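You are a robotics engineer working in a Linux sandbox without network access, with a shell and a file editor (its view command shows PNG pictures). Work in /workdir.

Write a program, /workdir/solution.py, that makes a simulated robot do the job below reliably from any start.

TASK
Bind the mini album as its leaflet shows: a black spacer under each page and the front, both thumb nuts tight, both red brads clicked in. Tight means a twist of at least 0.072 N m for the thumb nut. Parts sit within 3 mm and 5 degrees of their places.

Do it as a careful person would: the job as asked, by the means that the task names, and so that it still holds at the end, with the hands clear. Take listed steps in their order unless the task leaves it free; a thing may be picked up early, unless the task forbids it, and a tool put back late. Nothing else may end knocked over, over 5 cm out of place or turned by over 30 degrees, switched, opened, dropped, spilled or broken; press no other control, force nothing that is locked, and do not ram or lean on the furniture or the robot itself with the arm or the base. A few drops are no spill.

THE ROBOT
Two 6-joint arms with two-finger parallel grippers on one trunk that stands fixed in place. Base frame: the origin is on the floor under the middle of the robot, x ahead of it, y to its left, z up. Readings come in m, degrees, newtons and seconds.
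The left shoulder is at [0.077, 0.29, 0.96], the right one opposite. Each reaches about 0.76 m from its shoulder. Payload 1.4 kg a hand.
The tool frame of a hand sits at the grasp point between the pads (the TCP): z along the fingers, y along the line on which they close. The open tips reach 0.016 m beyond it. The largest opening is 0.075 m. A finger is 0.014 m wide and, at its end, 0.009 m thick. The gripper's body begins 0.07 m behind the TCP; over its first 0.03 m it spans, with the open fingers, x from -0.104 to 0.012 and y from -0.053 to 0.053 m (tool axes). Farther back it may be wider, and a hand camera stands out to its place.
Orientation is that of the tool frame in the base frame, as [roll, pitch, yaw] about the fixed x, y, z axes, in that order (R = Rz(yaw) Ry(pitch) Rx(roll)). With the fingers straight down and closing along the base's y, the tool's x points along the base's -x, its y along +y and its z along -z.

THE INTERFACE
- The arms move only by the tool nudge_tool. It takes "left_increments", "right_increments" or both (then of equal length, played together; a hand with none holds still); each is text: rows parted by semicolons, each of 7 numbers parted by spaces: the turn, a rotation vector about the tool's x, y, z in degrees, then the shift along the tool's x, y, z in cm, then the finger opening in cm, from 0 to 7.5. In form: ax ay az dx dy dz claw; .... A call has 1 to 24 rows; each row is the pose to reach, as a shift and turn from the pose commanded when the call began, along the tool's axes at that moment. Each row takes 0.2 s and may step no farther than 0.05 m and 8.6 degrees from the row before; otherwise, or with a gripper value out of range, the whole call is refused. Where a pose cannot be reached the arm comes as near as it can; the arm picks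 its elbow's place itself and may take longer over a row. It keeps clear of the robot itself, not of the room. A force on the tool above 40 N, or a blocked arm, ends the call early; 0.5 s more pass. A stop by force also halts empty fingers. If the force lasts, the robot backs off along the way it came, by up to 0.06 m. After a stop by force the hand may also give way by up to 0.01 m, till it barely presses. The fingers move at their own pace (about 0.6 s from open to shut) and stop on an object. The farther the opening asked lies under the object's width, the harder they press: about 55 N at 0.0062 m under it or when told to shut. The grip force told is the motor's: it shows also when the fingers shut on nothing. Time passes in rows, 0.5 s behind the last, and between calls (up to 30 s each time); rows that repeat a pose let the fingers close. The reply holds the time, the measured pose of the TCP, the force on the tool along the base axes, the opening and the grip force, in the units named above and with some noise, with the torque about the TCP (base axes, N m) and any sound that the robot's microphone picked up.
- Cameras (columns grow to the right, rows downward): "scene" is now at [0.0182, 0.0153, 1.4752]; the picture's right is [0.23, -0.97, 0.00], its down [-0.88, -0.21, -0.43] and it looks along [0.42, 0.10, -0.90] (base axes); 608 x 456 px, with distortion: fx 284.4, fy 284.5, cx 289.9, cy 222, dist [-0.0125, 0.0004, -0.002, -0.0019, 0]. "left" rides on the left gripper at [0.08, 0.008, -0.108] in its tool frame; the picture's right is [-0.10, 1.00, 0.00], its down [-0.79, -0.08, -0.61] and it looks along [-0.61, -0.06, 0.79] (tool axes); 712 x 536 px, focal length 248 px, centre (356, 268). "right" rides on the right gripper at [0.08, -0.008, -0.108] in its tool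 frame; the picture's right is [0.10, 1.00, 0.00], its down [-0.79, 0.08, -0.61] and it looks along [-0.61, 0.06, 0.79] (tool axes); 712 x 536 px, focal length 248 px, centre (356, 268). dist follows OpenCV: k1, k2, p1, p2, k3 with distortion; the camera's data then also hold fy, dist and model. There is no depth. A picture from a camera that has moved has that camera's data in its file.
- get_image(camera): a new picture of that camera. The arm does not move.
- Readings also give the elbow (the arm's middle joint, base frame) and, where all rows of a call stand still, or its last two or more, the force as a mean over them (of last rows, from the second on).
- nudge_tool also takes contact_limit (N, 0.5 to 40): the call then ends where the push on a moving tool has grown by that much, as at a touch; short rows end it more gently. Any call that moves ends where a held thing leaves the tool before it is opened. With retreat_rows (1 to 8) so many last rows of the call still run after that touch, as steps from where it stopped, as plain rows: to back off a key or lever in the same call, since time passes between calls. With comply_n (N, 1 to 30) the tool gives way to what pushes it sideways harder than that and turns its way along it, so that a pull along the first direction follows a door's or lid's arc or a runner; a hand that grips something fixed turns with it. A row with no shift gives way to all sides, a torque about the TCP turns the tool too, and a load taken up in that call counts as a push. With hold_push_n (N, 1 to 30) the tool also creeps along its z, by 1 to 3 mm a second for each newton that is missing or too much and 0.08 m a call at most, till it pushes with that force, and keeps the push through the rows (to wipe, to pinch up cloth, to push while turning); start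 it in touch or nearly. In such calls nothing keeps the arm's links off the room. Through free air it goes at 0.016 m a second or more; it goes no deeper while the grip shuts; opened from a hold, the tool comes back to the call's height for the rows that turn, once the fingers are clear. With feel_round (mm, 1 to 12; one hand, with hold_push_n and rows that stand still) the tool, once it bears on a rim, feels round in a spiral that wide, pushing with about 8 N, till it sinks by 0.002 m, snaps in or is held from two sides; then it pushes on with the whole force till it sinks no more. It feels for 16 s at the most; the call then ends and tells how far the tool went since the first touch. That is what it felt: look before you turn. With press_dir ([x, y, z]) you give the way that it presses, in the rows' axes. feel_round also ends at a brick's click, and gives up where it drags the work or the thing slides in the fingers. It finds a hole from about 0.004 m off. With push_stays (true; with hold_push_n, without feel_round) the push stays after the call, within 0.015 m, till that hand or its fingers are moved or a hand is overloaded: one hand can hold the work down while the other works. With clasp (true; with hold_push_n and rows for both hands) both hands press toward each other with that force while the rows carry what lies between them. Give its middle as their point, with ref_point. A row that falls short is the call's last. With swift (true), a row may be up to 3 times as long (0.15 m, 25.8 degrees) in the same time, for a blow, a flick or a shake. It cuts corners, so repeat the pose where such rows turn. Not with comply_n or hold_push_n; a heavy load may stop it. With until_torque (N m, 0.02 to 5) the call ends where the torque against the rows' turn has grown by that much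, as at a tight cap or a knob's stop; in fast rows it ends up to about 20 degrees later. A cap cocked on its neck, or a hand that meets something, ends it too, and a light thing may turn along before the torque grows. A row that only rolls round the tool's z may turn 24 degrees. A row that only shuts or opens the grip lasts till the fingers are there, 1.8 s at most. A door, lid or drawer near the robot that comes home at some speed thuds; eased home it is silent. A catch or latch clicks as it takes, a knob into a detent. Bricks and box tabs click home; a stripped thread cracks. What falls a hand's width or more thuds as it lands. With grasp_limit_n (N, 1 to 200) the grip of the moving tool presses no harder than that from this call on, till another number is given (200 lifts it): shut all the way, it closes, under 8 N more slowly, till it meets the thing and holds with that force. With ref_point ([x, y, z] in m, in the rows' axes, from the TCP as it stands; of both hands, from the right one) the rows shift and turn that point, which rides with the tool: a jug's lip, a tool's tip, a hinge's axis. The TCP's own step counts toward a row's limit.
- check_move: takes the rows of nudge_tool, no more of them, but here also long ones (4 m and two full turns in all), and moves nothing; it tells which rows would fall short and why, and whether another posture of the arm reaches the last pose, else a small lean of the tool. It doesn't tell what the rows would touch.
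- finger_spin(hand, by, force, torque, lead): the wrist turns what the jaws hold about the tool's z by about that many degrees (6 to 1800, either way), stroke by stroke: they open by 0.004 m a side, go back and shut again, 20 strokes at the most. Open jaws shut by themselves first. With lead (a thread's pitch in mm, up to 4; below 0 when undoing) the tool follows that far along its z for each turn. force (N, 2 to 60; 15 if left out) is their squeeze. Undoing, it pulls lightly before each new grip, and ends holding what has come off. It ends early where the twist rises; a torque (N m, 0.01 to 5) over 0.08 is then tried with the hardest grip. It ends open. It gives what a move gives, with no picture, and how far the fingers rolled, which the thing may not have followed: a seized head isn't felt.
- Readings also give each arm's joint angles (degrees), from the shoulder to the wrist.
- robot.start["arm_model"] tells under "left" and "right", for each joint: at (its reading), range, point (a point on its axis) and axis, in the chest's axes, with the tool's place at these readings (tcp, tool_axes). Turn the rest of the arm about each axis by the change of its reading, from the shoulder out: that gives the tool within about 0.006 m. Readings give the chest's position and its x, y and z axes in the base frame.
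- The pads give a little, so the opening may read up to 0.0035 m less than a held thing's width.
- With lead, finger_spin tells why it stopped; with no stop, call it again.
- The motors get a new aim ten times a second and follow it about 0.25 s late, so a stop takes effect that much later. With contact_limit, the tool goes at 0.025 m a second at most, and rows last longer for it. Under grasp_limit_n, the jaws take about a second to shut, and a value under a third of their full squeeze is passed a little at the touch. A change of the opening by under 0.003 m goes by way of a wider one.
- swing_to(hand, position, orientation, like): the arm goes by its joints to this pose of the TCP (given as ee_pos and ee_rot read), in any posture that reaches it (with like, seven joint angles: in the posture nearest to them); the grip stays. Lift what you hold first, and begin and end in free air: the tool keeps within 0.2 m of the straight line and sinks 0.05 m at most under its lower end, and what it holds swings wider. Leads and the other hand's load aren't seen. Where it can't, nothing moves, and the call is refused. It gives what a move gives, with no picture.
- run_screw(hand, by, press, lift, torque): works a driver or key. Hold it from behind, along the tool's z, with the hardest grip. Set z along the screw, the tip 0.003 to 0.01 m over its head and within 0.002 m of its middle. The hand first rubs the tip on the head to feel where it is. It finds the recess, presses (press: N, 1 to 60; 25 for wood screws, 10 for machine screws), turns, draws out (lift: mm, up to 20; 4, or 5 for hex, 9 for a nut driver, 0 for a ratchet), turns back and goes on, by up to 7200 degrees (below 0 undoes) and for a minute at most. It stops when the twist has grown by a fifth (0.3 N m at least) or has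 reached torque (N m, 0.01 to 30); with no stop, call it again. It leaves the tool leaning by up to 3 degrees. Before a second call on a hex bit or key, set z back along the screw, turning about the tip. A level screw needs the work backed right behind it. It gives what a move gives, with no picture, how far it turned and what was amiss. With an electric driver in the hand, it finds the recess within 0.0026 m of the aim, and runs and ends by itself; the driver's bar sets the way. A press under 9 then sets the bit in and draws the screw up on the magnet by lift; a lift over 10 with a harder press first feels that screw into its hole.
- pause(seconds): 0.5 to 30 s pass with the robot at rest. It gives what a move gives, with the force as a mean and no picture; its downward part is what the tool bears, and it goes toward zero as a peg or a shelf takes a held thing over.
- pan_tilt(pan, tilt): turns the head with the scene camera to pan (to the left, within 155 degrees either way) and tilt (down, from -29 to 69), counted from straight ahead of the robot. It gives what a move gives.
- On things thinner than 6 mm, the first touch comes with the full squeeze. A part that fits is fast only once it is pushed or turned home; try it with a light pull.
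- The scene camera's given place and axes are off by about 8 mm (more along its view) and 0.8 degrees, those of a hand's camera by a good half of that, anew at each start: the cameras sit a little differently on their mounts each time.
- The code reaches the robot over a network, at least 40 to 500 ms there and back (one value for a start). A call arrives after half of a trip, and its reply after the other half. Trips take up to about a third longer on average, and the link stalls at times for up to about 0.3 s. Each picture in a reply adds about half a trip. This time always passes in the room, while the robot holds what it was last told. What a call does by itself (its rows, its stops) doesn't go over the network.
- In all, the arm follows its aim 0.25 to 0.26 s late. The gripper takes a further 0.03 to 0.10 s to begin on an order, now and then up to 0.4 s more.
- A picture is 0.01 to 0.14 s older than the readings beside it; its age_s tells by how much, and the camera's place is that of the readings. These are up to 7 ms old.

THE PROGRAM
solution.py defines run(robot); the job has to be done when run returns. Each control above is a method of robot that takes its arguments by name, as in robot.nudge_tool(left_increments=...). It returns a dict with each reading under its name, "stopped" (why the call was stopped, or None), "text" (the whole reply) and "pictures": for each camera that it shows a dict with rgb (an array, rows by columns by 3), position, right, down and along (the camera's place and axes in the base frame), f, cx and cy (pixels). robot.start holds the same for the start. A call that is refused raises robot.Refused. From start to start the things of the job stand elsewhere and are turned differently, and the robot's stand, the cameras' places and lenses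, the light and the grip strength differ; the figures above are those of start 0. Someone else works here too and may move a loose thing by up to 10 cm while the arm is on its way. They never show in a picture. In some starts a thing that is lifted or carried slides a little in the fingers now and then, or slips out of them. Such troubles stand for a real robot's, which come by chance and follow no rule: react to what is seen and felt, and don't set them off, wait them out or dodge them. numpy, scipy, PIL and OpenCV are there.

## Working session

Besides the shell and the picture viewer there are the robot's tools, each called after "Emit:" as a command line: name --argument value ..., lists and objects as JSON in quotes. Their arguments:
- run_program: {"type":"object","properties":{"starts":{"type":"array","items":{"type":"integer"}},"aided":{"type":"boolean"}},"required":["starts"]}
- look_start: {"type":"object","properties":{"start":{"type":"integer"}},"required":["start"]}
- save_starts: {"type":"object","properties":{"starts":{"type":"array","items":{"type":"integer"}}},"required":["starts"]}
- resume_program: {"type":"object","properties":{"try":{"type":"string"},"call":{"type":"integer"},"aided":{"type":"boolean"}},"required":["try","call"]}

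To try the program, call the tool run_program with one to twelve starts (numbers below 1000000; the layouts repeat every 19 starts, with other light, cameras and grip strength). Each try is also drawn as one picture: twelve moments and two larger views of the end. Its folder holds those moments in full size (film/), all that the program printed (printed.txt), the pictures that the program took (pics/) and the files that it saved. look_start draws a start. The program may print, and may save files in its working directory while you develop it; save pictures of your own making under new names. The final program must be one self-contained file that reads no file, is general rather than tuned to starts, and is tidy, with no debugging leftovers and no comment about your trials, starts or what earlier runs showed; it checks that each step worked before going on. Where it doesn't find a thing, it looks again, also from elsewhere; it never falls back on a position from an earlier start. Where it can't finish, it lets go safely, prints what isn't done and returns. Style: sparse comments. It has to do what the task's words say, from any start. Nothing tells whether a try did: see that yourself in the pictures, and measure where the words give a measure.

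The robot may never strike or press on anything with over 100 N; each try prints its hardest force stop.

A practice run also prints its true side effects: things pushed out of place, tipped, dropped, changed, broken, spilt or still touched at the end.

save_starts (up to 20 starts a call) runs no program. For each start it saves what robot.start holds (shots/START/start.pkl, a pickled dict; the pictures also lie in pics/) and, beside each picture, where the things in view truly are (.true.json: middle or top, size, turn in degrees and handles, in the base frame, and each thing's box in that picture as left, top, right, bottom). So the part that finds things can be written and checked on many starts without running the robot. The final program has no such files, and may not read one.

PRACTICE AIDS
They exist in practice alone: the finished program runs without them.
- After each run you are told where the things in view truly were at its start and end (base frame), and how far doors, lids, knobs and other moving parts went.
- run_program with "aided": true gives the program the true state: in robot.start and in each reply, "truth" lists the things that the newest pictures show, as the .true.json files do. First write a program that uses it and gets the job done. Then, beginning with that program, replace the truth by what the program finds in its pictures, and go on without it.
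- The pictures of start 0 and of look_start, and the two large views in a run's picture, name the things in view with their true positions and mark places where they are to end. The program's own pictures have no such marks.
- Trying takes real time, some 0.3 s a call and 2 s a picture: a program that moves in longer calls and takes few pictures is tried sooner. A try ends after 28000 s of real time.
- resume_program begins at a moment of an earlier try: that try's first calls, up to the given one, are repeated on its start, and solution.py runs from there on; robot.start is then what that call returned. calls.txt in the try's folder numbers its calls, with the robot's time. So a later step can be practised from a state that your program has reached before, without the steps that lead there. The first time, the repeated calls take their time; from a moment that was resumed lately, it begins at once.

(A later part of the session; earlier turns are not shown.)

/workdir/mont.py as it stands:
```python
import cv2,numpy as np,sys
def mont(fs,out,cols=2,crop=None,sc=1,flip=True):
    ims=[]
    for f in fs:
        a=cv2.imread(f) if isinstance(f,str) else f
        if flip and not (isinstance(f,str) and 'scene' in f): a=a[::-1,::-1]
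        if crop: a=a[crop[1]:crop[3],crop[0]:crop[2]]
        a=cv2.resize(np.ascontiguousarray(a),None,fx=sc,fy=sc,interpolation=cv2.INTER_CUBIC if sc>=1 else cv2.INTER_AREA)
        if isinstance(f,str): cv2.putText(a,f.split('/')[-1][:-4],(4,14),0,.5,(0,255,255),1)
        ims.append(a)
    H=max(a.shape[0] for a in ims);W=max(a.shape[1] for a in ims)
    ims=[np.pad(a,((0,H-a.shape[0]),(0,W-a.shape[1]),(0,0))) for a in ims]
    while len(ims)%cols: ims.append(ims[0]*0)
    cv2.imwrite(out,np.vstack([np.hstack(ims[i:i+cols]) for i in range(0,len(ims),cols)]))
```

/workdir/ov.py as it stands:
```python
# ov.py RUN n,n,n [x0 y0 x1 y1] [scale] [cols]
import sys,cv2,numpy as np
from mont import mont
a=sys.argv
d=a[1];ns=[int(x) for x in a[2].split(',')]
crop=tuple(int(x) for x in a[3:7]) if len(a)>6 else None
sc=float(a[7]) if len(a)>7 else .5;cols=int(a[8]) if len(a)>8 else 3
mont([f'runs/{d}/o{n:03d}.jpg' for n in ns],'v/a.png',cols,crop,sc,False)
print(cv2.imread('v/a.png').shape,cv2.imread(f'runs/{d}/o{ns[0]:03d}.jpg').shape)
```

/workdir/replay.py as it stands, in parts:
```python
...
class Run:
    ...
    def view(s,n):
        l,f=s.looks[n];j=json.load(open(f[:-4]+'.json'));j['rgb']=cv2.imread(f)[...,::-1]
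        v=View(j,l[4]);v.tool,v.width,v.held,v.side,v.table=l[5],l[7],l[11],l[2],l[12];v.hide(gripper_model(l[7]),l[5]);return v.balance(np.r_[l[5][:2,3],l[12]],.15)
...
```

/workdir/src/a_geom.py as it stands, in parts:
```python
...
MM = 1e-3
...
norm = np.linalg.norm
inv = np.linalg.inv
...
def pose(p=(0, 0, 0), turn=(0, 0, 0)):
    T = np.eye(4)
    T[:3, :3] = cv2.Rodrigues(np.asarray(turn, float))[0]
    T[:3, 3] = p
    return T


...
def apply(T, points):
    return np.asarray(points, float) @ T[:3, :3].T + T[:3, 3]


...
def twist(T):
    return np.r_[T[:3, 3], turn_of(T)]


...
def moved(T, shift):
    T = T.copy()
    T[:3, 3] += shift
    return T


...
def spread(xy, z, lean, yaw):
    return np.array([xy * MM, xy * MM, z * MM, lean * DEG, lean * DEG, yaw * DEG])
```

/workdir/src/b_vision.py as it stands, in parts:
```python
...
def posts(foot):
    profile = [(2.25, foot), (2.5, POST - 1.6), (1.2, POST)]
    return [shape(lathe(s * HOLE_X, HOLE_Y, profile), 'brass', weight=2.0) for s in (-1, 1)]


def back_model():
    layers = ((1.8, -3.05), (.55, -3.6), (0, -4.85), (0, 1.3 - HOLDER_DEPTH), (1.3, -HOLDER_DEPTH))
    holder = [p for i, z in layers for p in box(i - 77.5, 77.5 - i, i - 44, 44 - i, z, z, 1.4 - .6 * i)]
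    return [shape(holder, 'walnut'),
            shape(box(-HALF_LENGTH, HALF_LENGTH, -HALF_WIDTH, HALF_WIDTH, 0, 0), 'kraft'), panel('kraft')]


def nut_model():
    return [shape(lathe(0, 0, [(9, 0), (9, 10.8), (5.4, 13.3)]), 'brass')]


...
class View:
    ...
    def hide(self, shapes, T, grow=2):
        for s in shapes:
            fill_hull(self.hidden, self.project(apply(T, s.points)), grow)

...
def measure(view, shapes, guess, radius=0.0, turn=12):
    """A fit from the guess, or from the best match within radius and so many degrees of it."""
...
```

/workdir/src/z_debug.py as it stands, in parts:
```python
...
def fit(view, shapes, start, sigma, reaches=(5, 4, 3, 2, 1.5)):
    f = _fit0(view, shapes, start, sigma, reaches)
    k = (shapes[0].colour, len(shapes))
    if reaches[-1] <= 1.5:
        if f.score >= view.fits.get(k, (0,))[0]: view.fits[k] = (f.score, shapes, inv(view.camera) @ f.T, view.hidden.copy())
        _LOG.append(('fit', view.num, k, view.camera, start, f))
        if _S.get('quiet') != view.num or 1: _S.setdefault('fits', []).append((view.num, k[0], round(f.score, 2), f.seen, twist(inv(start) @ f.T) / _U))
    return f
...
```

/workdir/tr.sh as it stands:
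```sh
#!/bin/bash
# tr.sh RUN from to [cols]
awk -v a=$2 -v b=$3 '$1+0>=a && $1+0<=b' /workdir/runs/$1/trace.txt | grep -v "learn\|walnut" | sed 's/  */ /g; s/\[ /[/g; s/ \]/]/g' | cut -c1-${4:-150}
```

```bash
cd /workdir && python3 ov.py 015_start4 22,24,25,27 200 0 850 620 1.3 2
```

```text
(1612, 1690, 3) (842, 1024, 3)
```

View /workdir/v/a.png

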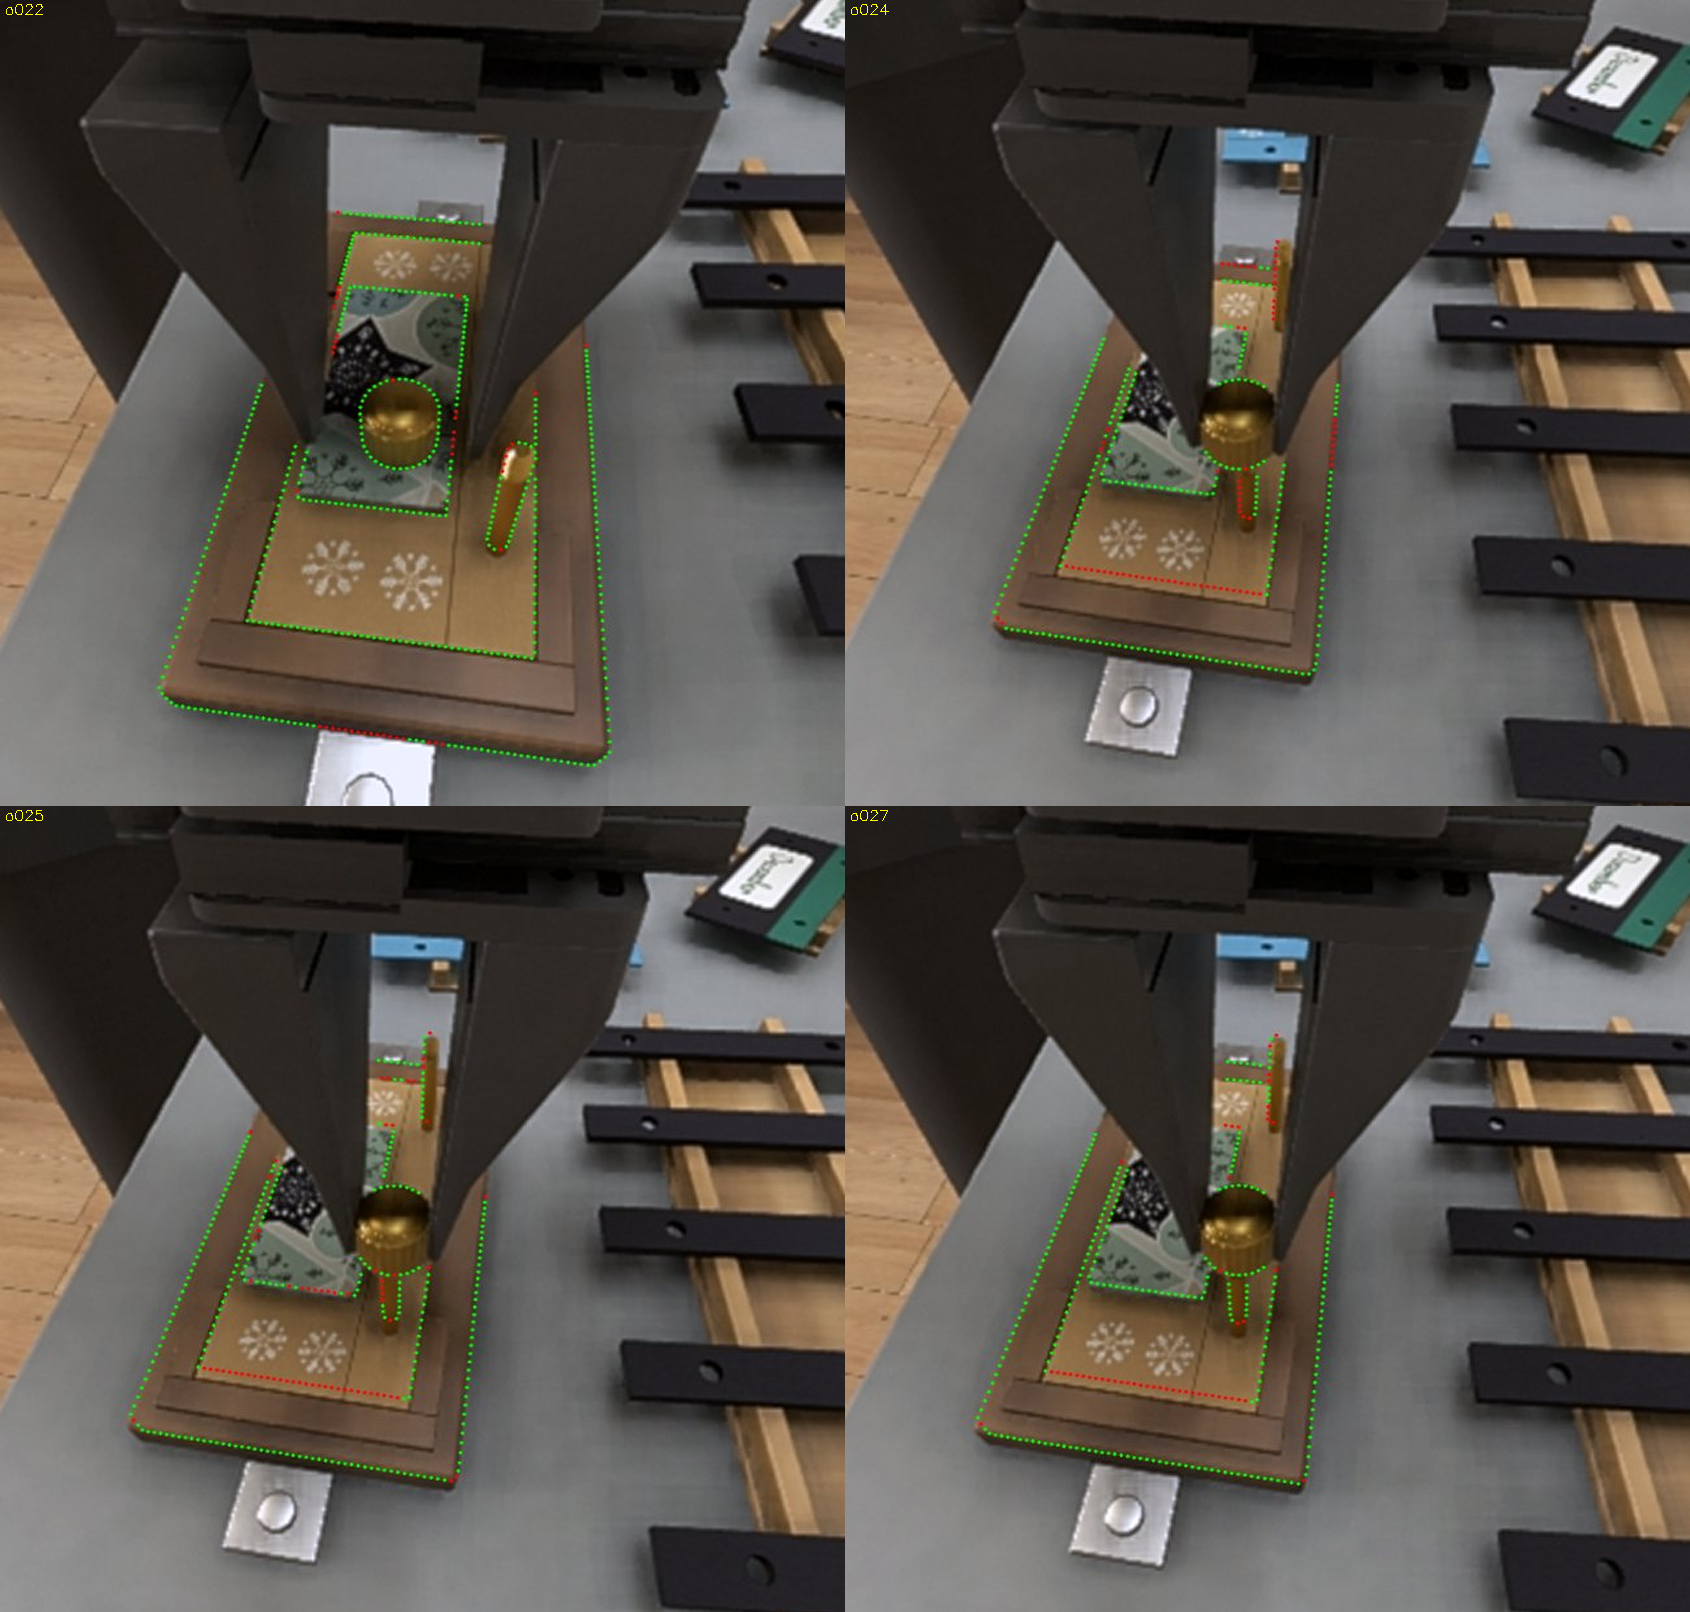

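```bash
cd /workdir && cat lib.py replay.py ed.py build.sh; ls runs/015_start4/pics | head -8; grep -c . runs/015_start4/calls.txt; grep walnut runs/015_start4/trace.txt | sed 's/  */ /g' | cut -c1-100 | head -30
```

```text
import glob,pickle,json
from scipy.optimize import least_squares
src=''.join(open(f).read() for f in sorted(glob.glob('/workdir/src/[a-y]_*.py')))
exec(compile(src,'sol','exec'))
np.set_printoptions(suppress=True,linewidth=200,precision=2)
from mont import mont
def cam_of(pic):
    T=np.eye(4);T[:3,:3]=Rotation.from_matrix(np.array([pic['right'],pic['down'],pic['along']]).T).as_matrix();T[:3,3]=pic['position'];return T
def draw(view,items,sc=3,pad=15):
    im=cv2.resize(np.clip(view.rgb[...,::-1]*125,0,255).astype('u1'),None,fx=sc,fy=sc,interpolation=cv2.INTER_CUBIC);U=[]
    hid=cv2.resize(view.hidden,None,fx=sc,fy=sc,interpolation=cv2.INTER_NEAREST)
    cv2.drawContours(im,cv2.findContours(hid,cv2.RETR_LIST,cv2.CHAIN_APPROX_NONE)[0],-1,(255,0,255),1)
    for shapes,T in items:
        C=inv(view.camera)@T
        for s,p,n in outline(view,shapes,C):
            if len(p)<3: continue
            u=view.pixels(apply(C,p));o,w=trace(view,s,u,n,2);U.append(u)
            for a,b,c in zip(u,o,w): cv2.circle(im,tuple(np.round(((a+.5)*sc-.5)*4).astype(int)),3,(0,255,0) if c>.3 and abs(b)<1 else (0,0,255),-1,cv2.LINE_AA,2)
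    if not U: return im[::sc,::sc]
    U=np.vstack(U);a=np.maximum(U.min(0)-pad,0).astype(int)*sc;b=(U.max(0)+pad).astype(int)*sc
    return im[a[1]:b[1],a[0]:b[0]]
from lib import *
import os
class Run:
    def __init__(s,d):
        s.d=d='runs/'+d;s.L=pickle.load(open(d+'/log.pkl','rb'));s.looks={}
        P=sorted([f for f in os.listdir(d+'/pics') if f.endswith('.png') and 'scene' not in f and not f.startswith('000')],key=lambda f:int(f.split('_')[0]))
        for l,f in zip([l for l in s.L if l[0]=='look'],P): s.looks[l[1]]=(l,d+'/pics/'+f)
    def view(s,n):
        l,f=s.looks[n];j=json.load(open(f[:-4]+'.json'));j['rgb']=cv2.imread(f)[...,::-1]
        v=View(j,l[4]);v.tool,v.width,v.held,v.side,v.table=l[5],l[7],l[11],l[2],l[12];v.hide(gripper_model(l[7]),l[5]);return v.balance(np.r_[l[5][:2,3],l[12]],.15)
    def fits(s,n,colour):
        F=[l for l in s.L if l[0]=='fit' and l[1]==n and l[2][0]==colour]
        l=max(F,key=lambda l:l[5][2]);return s.looks[n][0][4]@inv(l[3])@l[5][0],l[5][2]
def crop(v,p,r,sc=6,gain=125):
    u=v.project(np.array(p)).astype(int);im=np.clip(v.rgb[...,::-1]*gain,0,255).astype('u1');im=np.pad(im,((200,200),(200,200),(0,0)));u=u+200
    return cv2.resize(im[u[1]-r[1]:u[1]+r[1],u[0]-r[0]:u[0]+r[0]],None,fx=sc,fy=sc,interpolation=cv2.INTER_CUBIC)
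def sub(f,a,b,n=1):
    s=open(f).read(); assert s.count(a)>=1,(f,a); assert n==0 or s.count(a)==n,(f,a,s.count(a)); open(f,'w').write(s.replace(a,b))
def cut(f,a,b,new):
    s=open(f).read(); assert s.count(a)==1,(f,a,s.count(a)); i=s.index(a); j=s.index(b,i+len(a)) if b else len(s); open(f,'w').write(s[:i]+new+s[j:])
A='src/a_geom.py';B='src/b_vision.py';C='src/c_motion.py';D='src/d_task.py';E='src/e_knobs.py';Z='src/z_debug.py'
#!/bin/bash
# build.sh dev|final
cd /workdir
if [ "$1" = final ]; then cat src/[a-y]_*.py > solution.py; else cat src/[a-z]_*.py $2 > solution.py; fi
python3 -m py_compile solution.py && wc -l solution.py
000_left.json
000_left.png
000_right.json
000_right.png
000_scene.json
000_scene.png
004_scene.json
004_scene.png
179
 6 o001 walnut 0.97 134 [ 0.55 3.06 0.87 0.03 -0.06 3.28] (6 fits)
 31 o002 walnut 0.96 472 [-0.06 -0.07 1. -0.55 0.5 -0.06] (7 fits)
 31 o003 walnut 0.96 649 [-0.01 -0. -0. -0.06 -0.02 -0.01] 
 31 o004 walnut 0.95 468 [-0.16 0.15 0.52 -0.09 0.15 -0.3 ] 
 31 o005 walnut 0.93 669 [-0.01 0.02 0.16 -0.16 0.02 -0.03] 
 31 o006 walnut 0.96 469 [-0.3 0.05 1.01 0.03 0.49 -0.16] 
 62 o008 walnut 0.97 458 [-0.04 -0.02 0.02 0.04 -0.1 -0.03] (2 fits)
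 62 o009 walnut 0.98 586 [ 0.03 -0.02 0.05 0.01 0.03 0.03] 
 62 o010 walnut 0.97 483 [-0.01 0. 0. 0.05 -0.02 0. ] 
 62 o011 walnut 0.97 591 [-0.03 -0.01 -0.01 -0. -0.04 -0.04] 
 62 o012 walnut 0.99 420 [ 0.02 -0.01 0.02 0.02 0.04 0.01] 
 92 o018 walnut 0.92 644 [-1.41 0.87 0.45 0.08 -0.04 -0.69] 
 94 o019 walnut 0.88 566 [-0.57 0.1 -0.71 -0.15 0.08 -0.03] 
 111 o020 walnut 0.92 460 [-0.4 0.09 0.23 -0.55 -0.36 0.33] 
 113 o021 walnut 0.91 445 [-0.21 0.14 0.32 -0.18 -0.12 0.15] 
 124 o022 walnut 0.91 452 [-0.3 -0.19 0.17 -0.25 0.1 0.08] 
 131 o023 walnut 0.8 304 [-1.67 -0.41 -0.8 -0.09 -0.54 0.25] 
 133 o024 walnut 0.72 300 [-1.27 -0.44 -1.58 -0.34 -0.95 0.52] 
 140 o025 walnut 0.81 305 [-0.49 -0.22 -0.09 0.09 -0.4 0. ] 
 146 o026 walnut 0.76 313 [ 0.06 0. -0.55 0.27 -0.58 0.26] 
 152 o027 walnut 0.81 305 [-0.14 -0.28 -0.46 -0.07 -0.24 0.12] 
 159 o028 walnut 0.74 309 [-0.14 0.44 0.16 -0.16 -0.38 0.21] 
 165 o029 walnut 0.83 311 [ 0.68 -0.31 -0.41 -0.1 0.04 -0.06] 
 171 o030 walnut 0.81 308 [-0.29 -0.14 0.02 -0.48 -0.04 -0.03] 
 178 o031 walnut 0.78 305 [-0.58 -0.17 0.33 -0.21 -0.26 0.13] 
 184 o032 walnut 0.79 307 [ 0.09 -0.15 -0.34 -0.4 -0.23 0.1 ] 
 191 o033 walnut 0.79 306 [-0.79 -0.05 -0.48 -0.27 -0.27 0.28] 
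 197 o034 walnut 0.7 305 [ 0.26 0.23 -0.63 -0.2 -0.62 0.17] (2 fits)
 213 o036 walnut 0.92 473 [ 1.47 0.34 0.63 -0.57 0.13 0.04] 
 215 o037 walnut 0.89 449 [ 0.06 -0.2 0.06 -0.13 0.11 0.03] 
```

```bash
cd /workdir && cat > an57.py <<'EOF'
from replay import *
import sys,time
R=Run(sys.argv[1]); ns=[int(x) for x in sys.argv[2].split(',')]
U=spread(1,1,1,1)
for n in ns:
    v=R.view(n)
    F=[l for l in R.L if l[0]=='fit' and l[1]==n and l[2][0]=='walnut']
    album=F[0][4]
    N=[l for l in R.L if l[0]=='fit' and l[1]==n and l[2][0]=='brass']
    if N: v.hide(nut_model(),N[-1][5][0],2)
    model=back_model()+posts(3.7)
    print(n)
    for d in (-5,-2.5,0,2.5,5):
        t=time.time()
        f=measure(v,model,moved(album,v.camera[:3,1]*d*MM))
        tip=apply(inv(album)@f.T,np.array([40,20.5,39.3])*MM)/MM-(40,20.5,39.3)
        print('   ',d,round(f.score,2),f.seen,twist(inv(album)@f.T)/U,'tip',tip,round(time.time()-t,2))
EOF
python3 an57.py 015_start4 23,24,25,27,29
```

```text
23
    -5 0.96 316 [ 1.16 -0.23 -0.26 -0.15  0.05  0.12] tip [ 1.15 -0.04 -0.35] 0.04
    -2.5 0.97 316 [ 1.16 -0.23 -0.25 -0.14  0.04  0.12] tip [ 1.15 -0.06 -0.32] 0.03
    0 0.8 304 [-1.67 -0.41 -0.8  -0.09 -0.54  0.25] tip [-2.13 -0.18 -0.45] 0.03
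    2.5 0.79 304 [-1.65 -0.43 -0.76 -0.01 -0.63  0.26] tip [-2.18 -0.24 -0.32] 0.03
    5 0.77 305 [-1.65 -0.43 -0.71  0.1  -0.59  0.28] tip [-2.15 -0.31 -0.26] 0.03
24
    -5 0.92 307 [1.85 0.03 0.04 0.23 0.09 0.11] tip [ 1.87 -0.04  0.06] 0.05
    -2.5 0.92 307 [1.85 0.04 0.07 0.24 0.1  0.11] tip [ 1.88 -0.05  0.08] 0.05
    0 0.72 300 [-1.27 -0.44 -1.58 -0.34 -0.95  0.52] tip [-2.12  0.16 -1.05] 0.04
    2.5 0.73 300 [-1.29 -0.45 -1.56 -0.35 -0.81  0.5 ] tip [-2.03  0.15 -1.13] 0.04
    5 0.77 262 [-8.43  0.05  0.55  0.48  0.55  0.03] tip [-8.06 -0.25  0.33] 0.04
25
    -5 0.96 313 [ 2.36 -0.05  0.56  0.15  0.26 -0.12] tip [ 2.58 -0.23  0.43] 0.05
    -2.5 0.96 313 [ 2.36 -0.05  0.58  0.16  0.27 -0.12] tip [ 2.59 -0.23  0.45] 0.04
    0 0.81 305 [-0.49 -0.22 -0.09  0.09 -0.4   0.  ] tip [-0.77 -0.28  0.22] 0.04
    2.5 0.82 304 [-0.5  -0.22 -0.1   0.07 -0.43  0.01] tip [-0.8  -0.27  0.22] 0.04
    5 0.78 273 [-7.76 -0.18  1.22  0.88  0.57 -0.03] tip [-7.35 -0.81  1.13] 0.04
27
    -5 0.92 321 [ 2.71 -0.05  0.34 -0.03  0.37  0.02] tip [ 2.96 -0.02  0.07] 0.05
    -2.5 0.82 305 [-0.13 -0.26 -0.46 -0.1  -0.24  0.11] tip [-0.34 -0.12 -0.33] 0.04
    0 0.81 305 [-0.14 -0.28 -0.46 -0.07 -0.24  0.12] tip [-0.34 -0.15 -0.32] 0.04
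    2.5 0.81 305 [-0.12 -0.22 -0.33 -0.1  -0.15  0.07] tip [-0.25 -0.1  -0.26] 0.04
    5 0.74 275 [-7.98 -0.97 -3.25 -1.79 -2.36  0.94] tip [-9.97  0.91 -2.32] 0.04
29
    -5 0.95 320 [ 3.48 -0.06  0.33 -0.15  0.61 -0.19] tip [ 3.96 -0.09 -0.15] 0.05
    -2.5 0.83 310 [ 0.71 -0.28 -0.21  0.05  0.25 -0.12] tip [ 0.92 -0.4  -0.37] 0.05
    0 0.83 311 [ 0.68 -0.31 -0.41 -0.1   0.04 -0.06] tip [ 0.73 -0.29 -0.48] 0.04
    2.5 0.82 310 [ 0.72 -0.27 -0.13  0.11  0.3  -0.13] tip [ 0.97 -0.43 -0.3 ] 0.05
    5 0.78 278 [-6.59 -0.19  0.84  0.27  1.18 -0.12] tip [-5.75 -0.45  0.1 ] 0.04
```

```bash
cd /workdir && cat > an58.py <<'EOF'
from replay import *
import sys,time,re
U=spread(1,1,1,1)
def thorough(v,model,guess):
    best=measure(v,model,guess)
    for d in np.array([(3.5,0,0),(-3.5,0,0),(0,3.5,0),(0,-3.5,0),(0,0,5),(0,0,-5)])*MM:
        if best.score<.95:
            o=fit(v,model,best.T@pose(d),spread(3,3,1.5,2),(4,3,2,1.5))
            if o.score>best.score+.02: best=o
    return best
for run in sys.argv[1:]:
    R=Run(run); out=[]
    for n in sorted(R.looks):
        F=[l for l in R.L if l[0]=='fit' and l[1]==n and l[2][0]=='walnut']
        if not F or n<14: continue
        v=R.view(n); album=F[0][4]
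        N=[l for l in R.L if l[0]=='fit' and l[1]==n and l[2][0]=='brass']
        if N: v.hide(nut_model(),v.camera@inv(N[-1][3])@N[-1][5][0],3)
        model=back_model()+posts(3.7)
        a=measure(v,model,album); b=thorough(v,model,album)
        d=(apply(b.T,np.array([0,20.5,39.3])*MM)-apply(a.T,np.array([0,20.5,39.3])*MM))/MM
        out.append('%d:%.2f'%(n,a.score)+('>%.2f(%.1f)'%(b.score,norm(d)) if b.score>a.score else ''))
    print(run,' '.join(out))
EOF
python3 an58.py 015_start{0,2,4,5,9,10,14,8}
```

```text
015_start0 18:0.90 19:0.92 20:0.91 21:0.93 22:0.93 23:0.94 24:0.90 25:0.93 26:0.93 27:0.97 28:0.94 29:0.95 30:0.96 31:0.95 32:0.94 33:0.95 34:0.97 35:0.95 36:0.94 37:0.95 38:0.96 39:0.94 40:0.93 41:0.96 42:0.91 43:0.95
015_start2 18:0.98 19:0.96 20:0.95 21:0.95 22:0.97 23:0.80>0.94(4.5) 24:0.79>0.89(4.4) 25:0.77>0.96(3.6) 26:0.80>0.93(3.2) 27:0.74>0.89(4.1) 28:0.79>0.88(4.3) 29:0.74>0.89(4.2) 30:0.78>0.93(3.7) 31:0.78>0.93(3.7) 32:0.69>0.86(4.3) 33:0.71>0.90(4.2) 34:0.79>0.94(3.3) 36:0.95 37:0.94 38:0.93 39:0.87 40:0.81>0.96(3.9) 41:0.75>0.89(5.0) 42:0.86>0.92(3.4) 43:0.84>0.94(3.4) 44:0.83>0.96(3.8) 45:0.85>0.93(3.4) 46:0.82>0.95(3.7) 47:0.85>0.94(3.5) 48:0.85>0.93(3.7) 49:0.84>0.94(3.5) 50:0.84>0.95(3.6) 51:0.82>0.95(3.8)
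015_start4 18:0.91 19:0.88 20:0.91 21:0.92 22:0.92 23:0.79>0.97(3.4) 24:0.72>0.91(4.4) 25:0.83>0.96(3.6) 26:0.76>0.91(3.7) 27:0.82>0.91(3.3) 28:0.75>0.91(3.7) 29:0.80>0.94(3.5) 30:0.83>0.94(3.4) 31:0.76>0.89(3.7) 32:0.80>0.91(3.5) 33:0.78>0.95(3.8) 34:0.70>0.89(4.0) 36:0.93 37:0.90 38:0.91 39:0.78>0.91(4.0) 40:0.82>0.94(3.5) 41:0.76>0.88(3.4) 42:0.75>0.90(3.7) 43:0.76>0.92(3.5) 44:0.73>0.91(4.2) 45:0.72>0.88(3.7) 46:0.73>0.89(3.6) 47:0.72>0.89(3.9) 48:0.73>0.90(3.5) 49:0.75>0.90(4.6) 50:0.72>0.89(3.9) 52:0.95 53:0.91 54:0.90 55:0.78>0.92(3.5) 56:0.72>0.95(4.2) 57:0.76>0.88(3.5) 58:0.84>0.94(3.9) 59:0.83>0.96(4.0) 60:0.85>0.95(4.0)
015_start5 18:0.92 19:0.90 20:0.96 21:0.96 22:0.95 23:0.98 24:0.98 25:0.98 26:0.95 27:0.96 28:0.96 29:0.96 30:0.98 31:0.97 32:0.98 33:0.96 34:0.98 36:0.55>0.61(2.3) 43:0.56>0.58(0.6) 44:0.60>0.62(1.1) 45:0.61>0.63(1.4) 46:0.56>0.63(2.4) 47:0.62 48:0.60 49:0.62 50:0.60 51:0.60 52:0.61 53:0.59 54:0.60 55:0.60 56:0.54>0.61(3.4) 57:0.61 58:0.61 59:0.60 61:0.57>0.63(1.3) 62:0.56>0.62(2.0) 63:0.55>0.63(2.4) 64:0.62 65:0.61 66:0.60 67:0.60 68:0.61
015_start9 22:0.96 23:0.96 24:0.94 25:0.93 26:0.90 27:0.96 28:0.98 29:0.97 30:0.93 31:0.78 32:0.66 33:0.74 34:0.75 35:0.63>0.67(4.2) 36:0.52>0.55(2.7) 37:0.56>0.58(2.1) 38:0.56>0.59(1.8) 40:0.47
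015_start10 18:0.94 19:0.96 20:0.94 21:0.95 22:0.95 23:0.93 24:0.95 25:0.98 26:0.86>0.97(2.3) 27:0.86>0.95(4.4) 28:0.80>0.93(2.9) 29:0.90>0.96(3.0) 30:0.86>0.97(3.3) 31:0.88>0.96(3.5) 32:0.88>0.95(3.0) 33:0.87>0.96(3.0) 34:0.88>0.95(2.9) 35:0.88>0.97(3.3) 36:0.88>0.95(3.2) 37:0.87>0.96(3.0) 38:0.89>0.97(3.2) 39:0.87>0.97(3.1)
015_start14 18:0.99 19:0.61 20:0.88 21:0.94 22:0.86 23:0.86 24:0.86 25:0.90 26:0.90
015_start8 26:0.98 27:0.97 28:0.97 29:0.97 30:0.97 31:0.86>0.97(2.4) 32:0.83>0.97(3.6) 33:0.85>0.95(3.3) 34:0.80>0.94(2.6) 35:0.82>0.98(3.1) 36:0.85>0.97(3.3) 37:0.94>0.97(2.2) 38:0.78>0.84(2.3) 39:0.78>0.89(2.2) 40:0.90 41:0.78 42:0.51>0.60(3.8) 43:0.45>0.47(7.4) 44:0.45 45:0.55 46:0.57>0.67(3.6) 47:0.57>0.67(4.0) 48:0.60>0.67(3.7) 49:0.55>0.65(3.8) 50:0.52>0.63(3.8) 51:0.49>0.59(3.6) 52:0.34>0.42(4.8) 53:0.49
```

```bash
cd /workdir && ./tr.sh 015_start14 66 120 170 | grep -v "lock\|brass"
```

```text
 67 go -> [480. -78. 764.] x1 off [0.99 -0. -0.26] [-0.01 -0.13 -0.17] F [-1.9, -1.2, 0.1] w 35.9
 67 TRUE back [-0. 0. 18.] y-45 t0
 67 sight_knob -> True [480.9 -77.8 743.7] yaw 0.0 lean 0.0 sd [1.08 0.69 1.22]
 69 grip -> w 16.5 f 43.0
 70 go -> [482. -78. 776.] x1 off [2.23 2.05 3.14] [-0.24 -0.36 0.2] F [3.9, 2.2, -1.1] w 16.5
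 72 go -> [484. -76. 826.] x1 off [-1.72 -0.92 -3.41] [-0.1 0.18 0.01] F [-5.5, -3.9, -1.9] w 16.5
 74 go -> [382. -43. 826.] x1 off [0.48 0.82 2.16] [-0.02 -0.09 -0.1] F [2.0, 0.9, -0.9] w 16.5
 76 go -> [382. -43. 794.] x1 off [-1.25 -1.48 -0.17] [0.2 0.13 -0.14] F [-2.0, -1.4, 0.3] w 16.5
 76 TRUE nut [17. -8.5 21.] y-151 t0 | back [-0. 0. 18.] y-45 t0
 76 check -> [-23.49 -29.34 -15.34 0.29 -0.04 45.17]
 78 go -> [382. -43. 785.] x2 off [7.53 6.46 8.04] [1.07 -1.81 0.35] F [-1.0, -1.8, 8.5] w 16.5
 78 TRUE nut [17. 4.2 21.] y-151 t2 | back [-0. 7.1 26.] y-45 t17
 78 check -> [-23.12 -16.89 -16.29 1.73 -1.29 45.66]
 81 play -> False off [0.19 9.8 11.24] [2.69 -0.4 0.01] F [-0.4, 1.4, 5.0] M [-0.03, -0.09, -0.01] w 16.5 f 1.0 
 84 grip -> w 27.5 f 0.1
 86 go -> [391. -34. 823.] x2 off [2.55 0.76 1.3] [0.44 -0.4 -0.24] F [-2.9, -4.0, -0.5] w 27.5
 86 screw_on ==== nut call 49
 86 plan -> nut cost 18 right grip [0. -0. 19.] tilt 0
 90 go -> [389. -36. 826.] x1 off [-0.34 0.53 -3.21] [-0.14 0.3 0.21] F [1.2, 0.9, -0.8] w 36.1
 92 go -> [389. -36. 799.] x1 off [-2.38 -1.95 2.27] [-0.35 0.35 0.14] F [-1.3, -1.1, 0.7] w 36.1
 92 TRUE nut [16.3 12. 10.] y-155 t30 | back [0.7 0.7 18.] y-45 t0
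 92 sight_knob -> True [394.8 -29.2 762.1] yaw 0.0 lean 0.0 sd [0.32 0.32 0.1]
 93 go -> [395. -29. 788.] x1 off [2.47 2.2 1.2] [0.26 -0.36 -0.06] F [-1.3, -0.9, 1.6] w 36.1
 93 TRUE nut [16.3 12. 10.] y-155 t30 | back [0.7 0.7 18.] y-45 t0
 93 sight_knob -> True [395.4 -29.6 762.1] yaw 0.0 lean 0.0 sd [0.32 0.31 0.1]
 96 go -> [395. -30. 781.] x2 off [0.37 -0.38 -0.47] [0.09 -0.02 -0.24] F [0.3, -1.3, 0.9] w 36.1
 96 TRUE nut [16.3 12. 10.] y-155 t30 | back [0.7 0.7 18.] y-45 t0
 96 sight_knob -> False [395.4 -29.6 762.1] yaw 0.0 lean 0.0 sd [0.32 0.31 0.1]
 98 grip -> w 19.9 f 45.6
 100 go -> [396. -29. 792.] x1 off [-0.18 0.67 0.89] [0.11 0.19 0.46] F [-1.1, -0.9, -0.2] w 19.9
 102 go -> [418. -41. 826.] x1 off [-0.68 0.26 0.46] [-0.19 -0.16 0.09] F [-1.9, -1.2, -2.3] w 19.9
 102 TRUE nut [38.9 20.5 56.] y-153 t28 | back [0.7 0.7 18.] y-45 t0
 102 check -> [-1.53 -0.65 18.96 -0.14 -0.12 46.45]
 103 go -> [418. -41. 820.] x1 off [-0.44 -0.77 -2.04] [-0.2 0.23 -0.04] F [-5.3, -4.6, -0.3] w 19.9
 103 TRUE nut [41. 19.8 48.] y-153 t28 | back [0.7 0.7 18.] y-45 t0
 103 check -> [0.61 -0.89 10.51 -0.18 0.04 46.39]
 103 feel sway [2. 2.]
 109 play -> False off [-1.31 1.49 -1.94] [0.28 0.31 0.11] F [-0.4, -1.4, -0.3] M [-0.03, 0.0, 0.05] w 19.9 f 2.2 
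 109 TRUE nut [39.6 22.6 44.] y-153 t28 | back [-0.7 -0.7 18.] y-45 t0
 109 check -> [-0.79 2.28 5.94 0.22 0.25 46.42]
 115 play -> False off [-2.07 -0.58 -0.92] [-0.15 -0.03 0.05] F [0.5, 0.2, -0.5] M [-0.04, 0.0, 0.01] w 19.9 f 1.3 
 115 turn -> False a 206 head -102.9 g 45.2
 116 grip -> w 35.9 f 0.2
 119 play -> False off [-0.84 0.99 2.81] [0.16 0.17 -0.11] F [2.3, 1.8, -0.8] M [0.0, 0.02, -0.04] w 35.9 f 0.0 
 119 TRUE nut [50.2 -3.5 7.] y-80 t180 | back [0.7 -0.7 18.] y-45 t0
 119 nut_height -> None hand [-1.5 1.15 8.34] head 103
```

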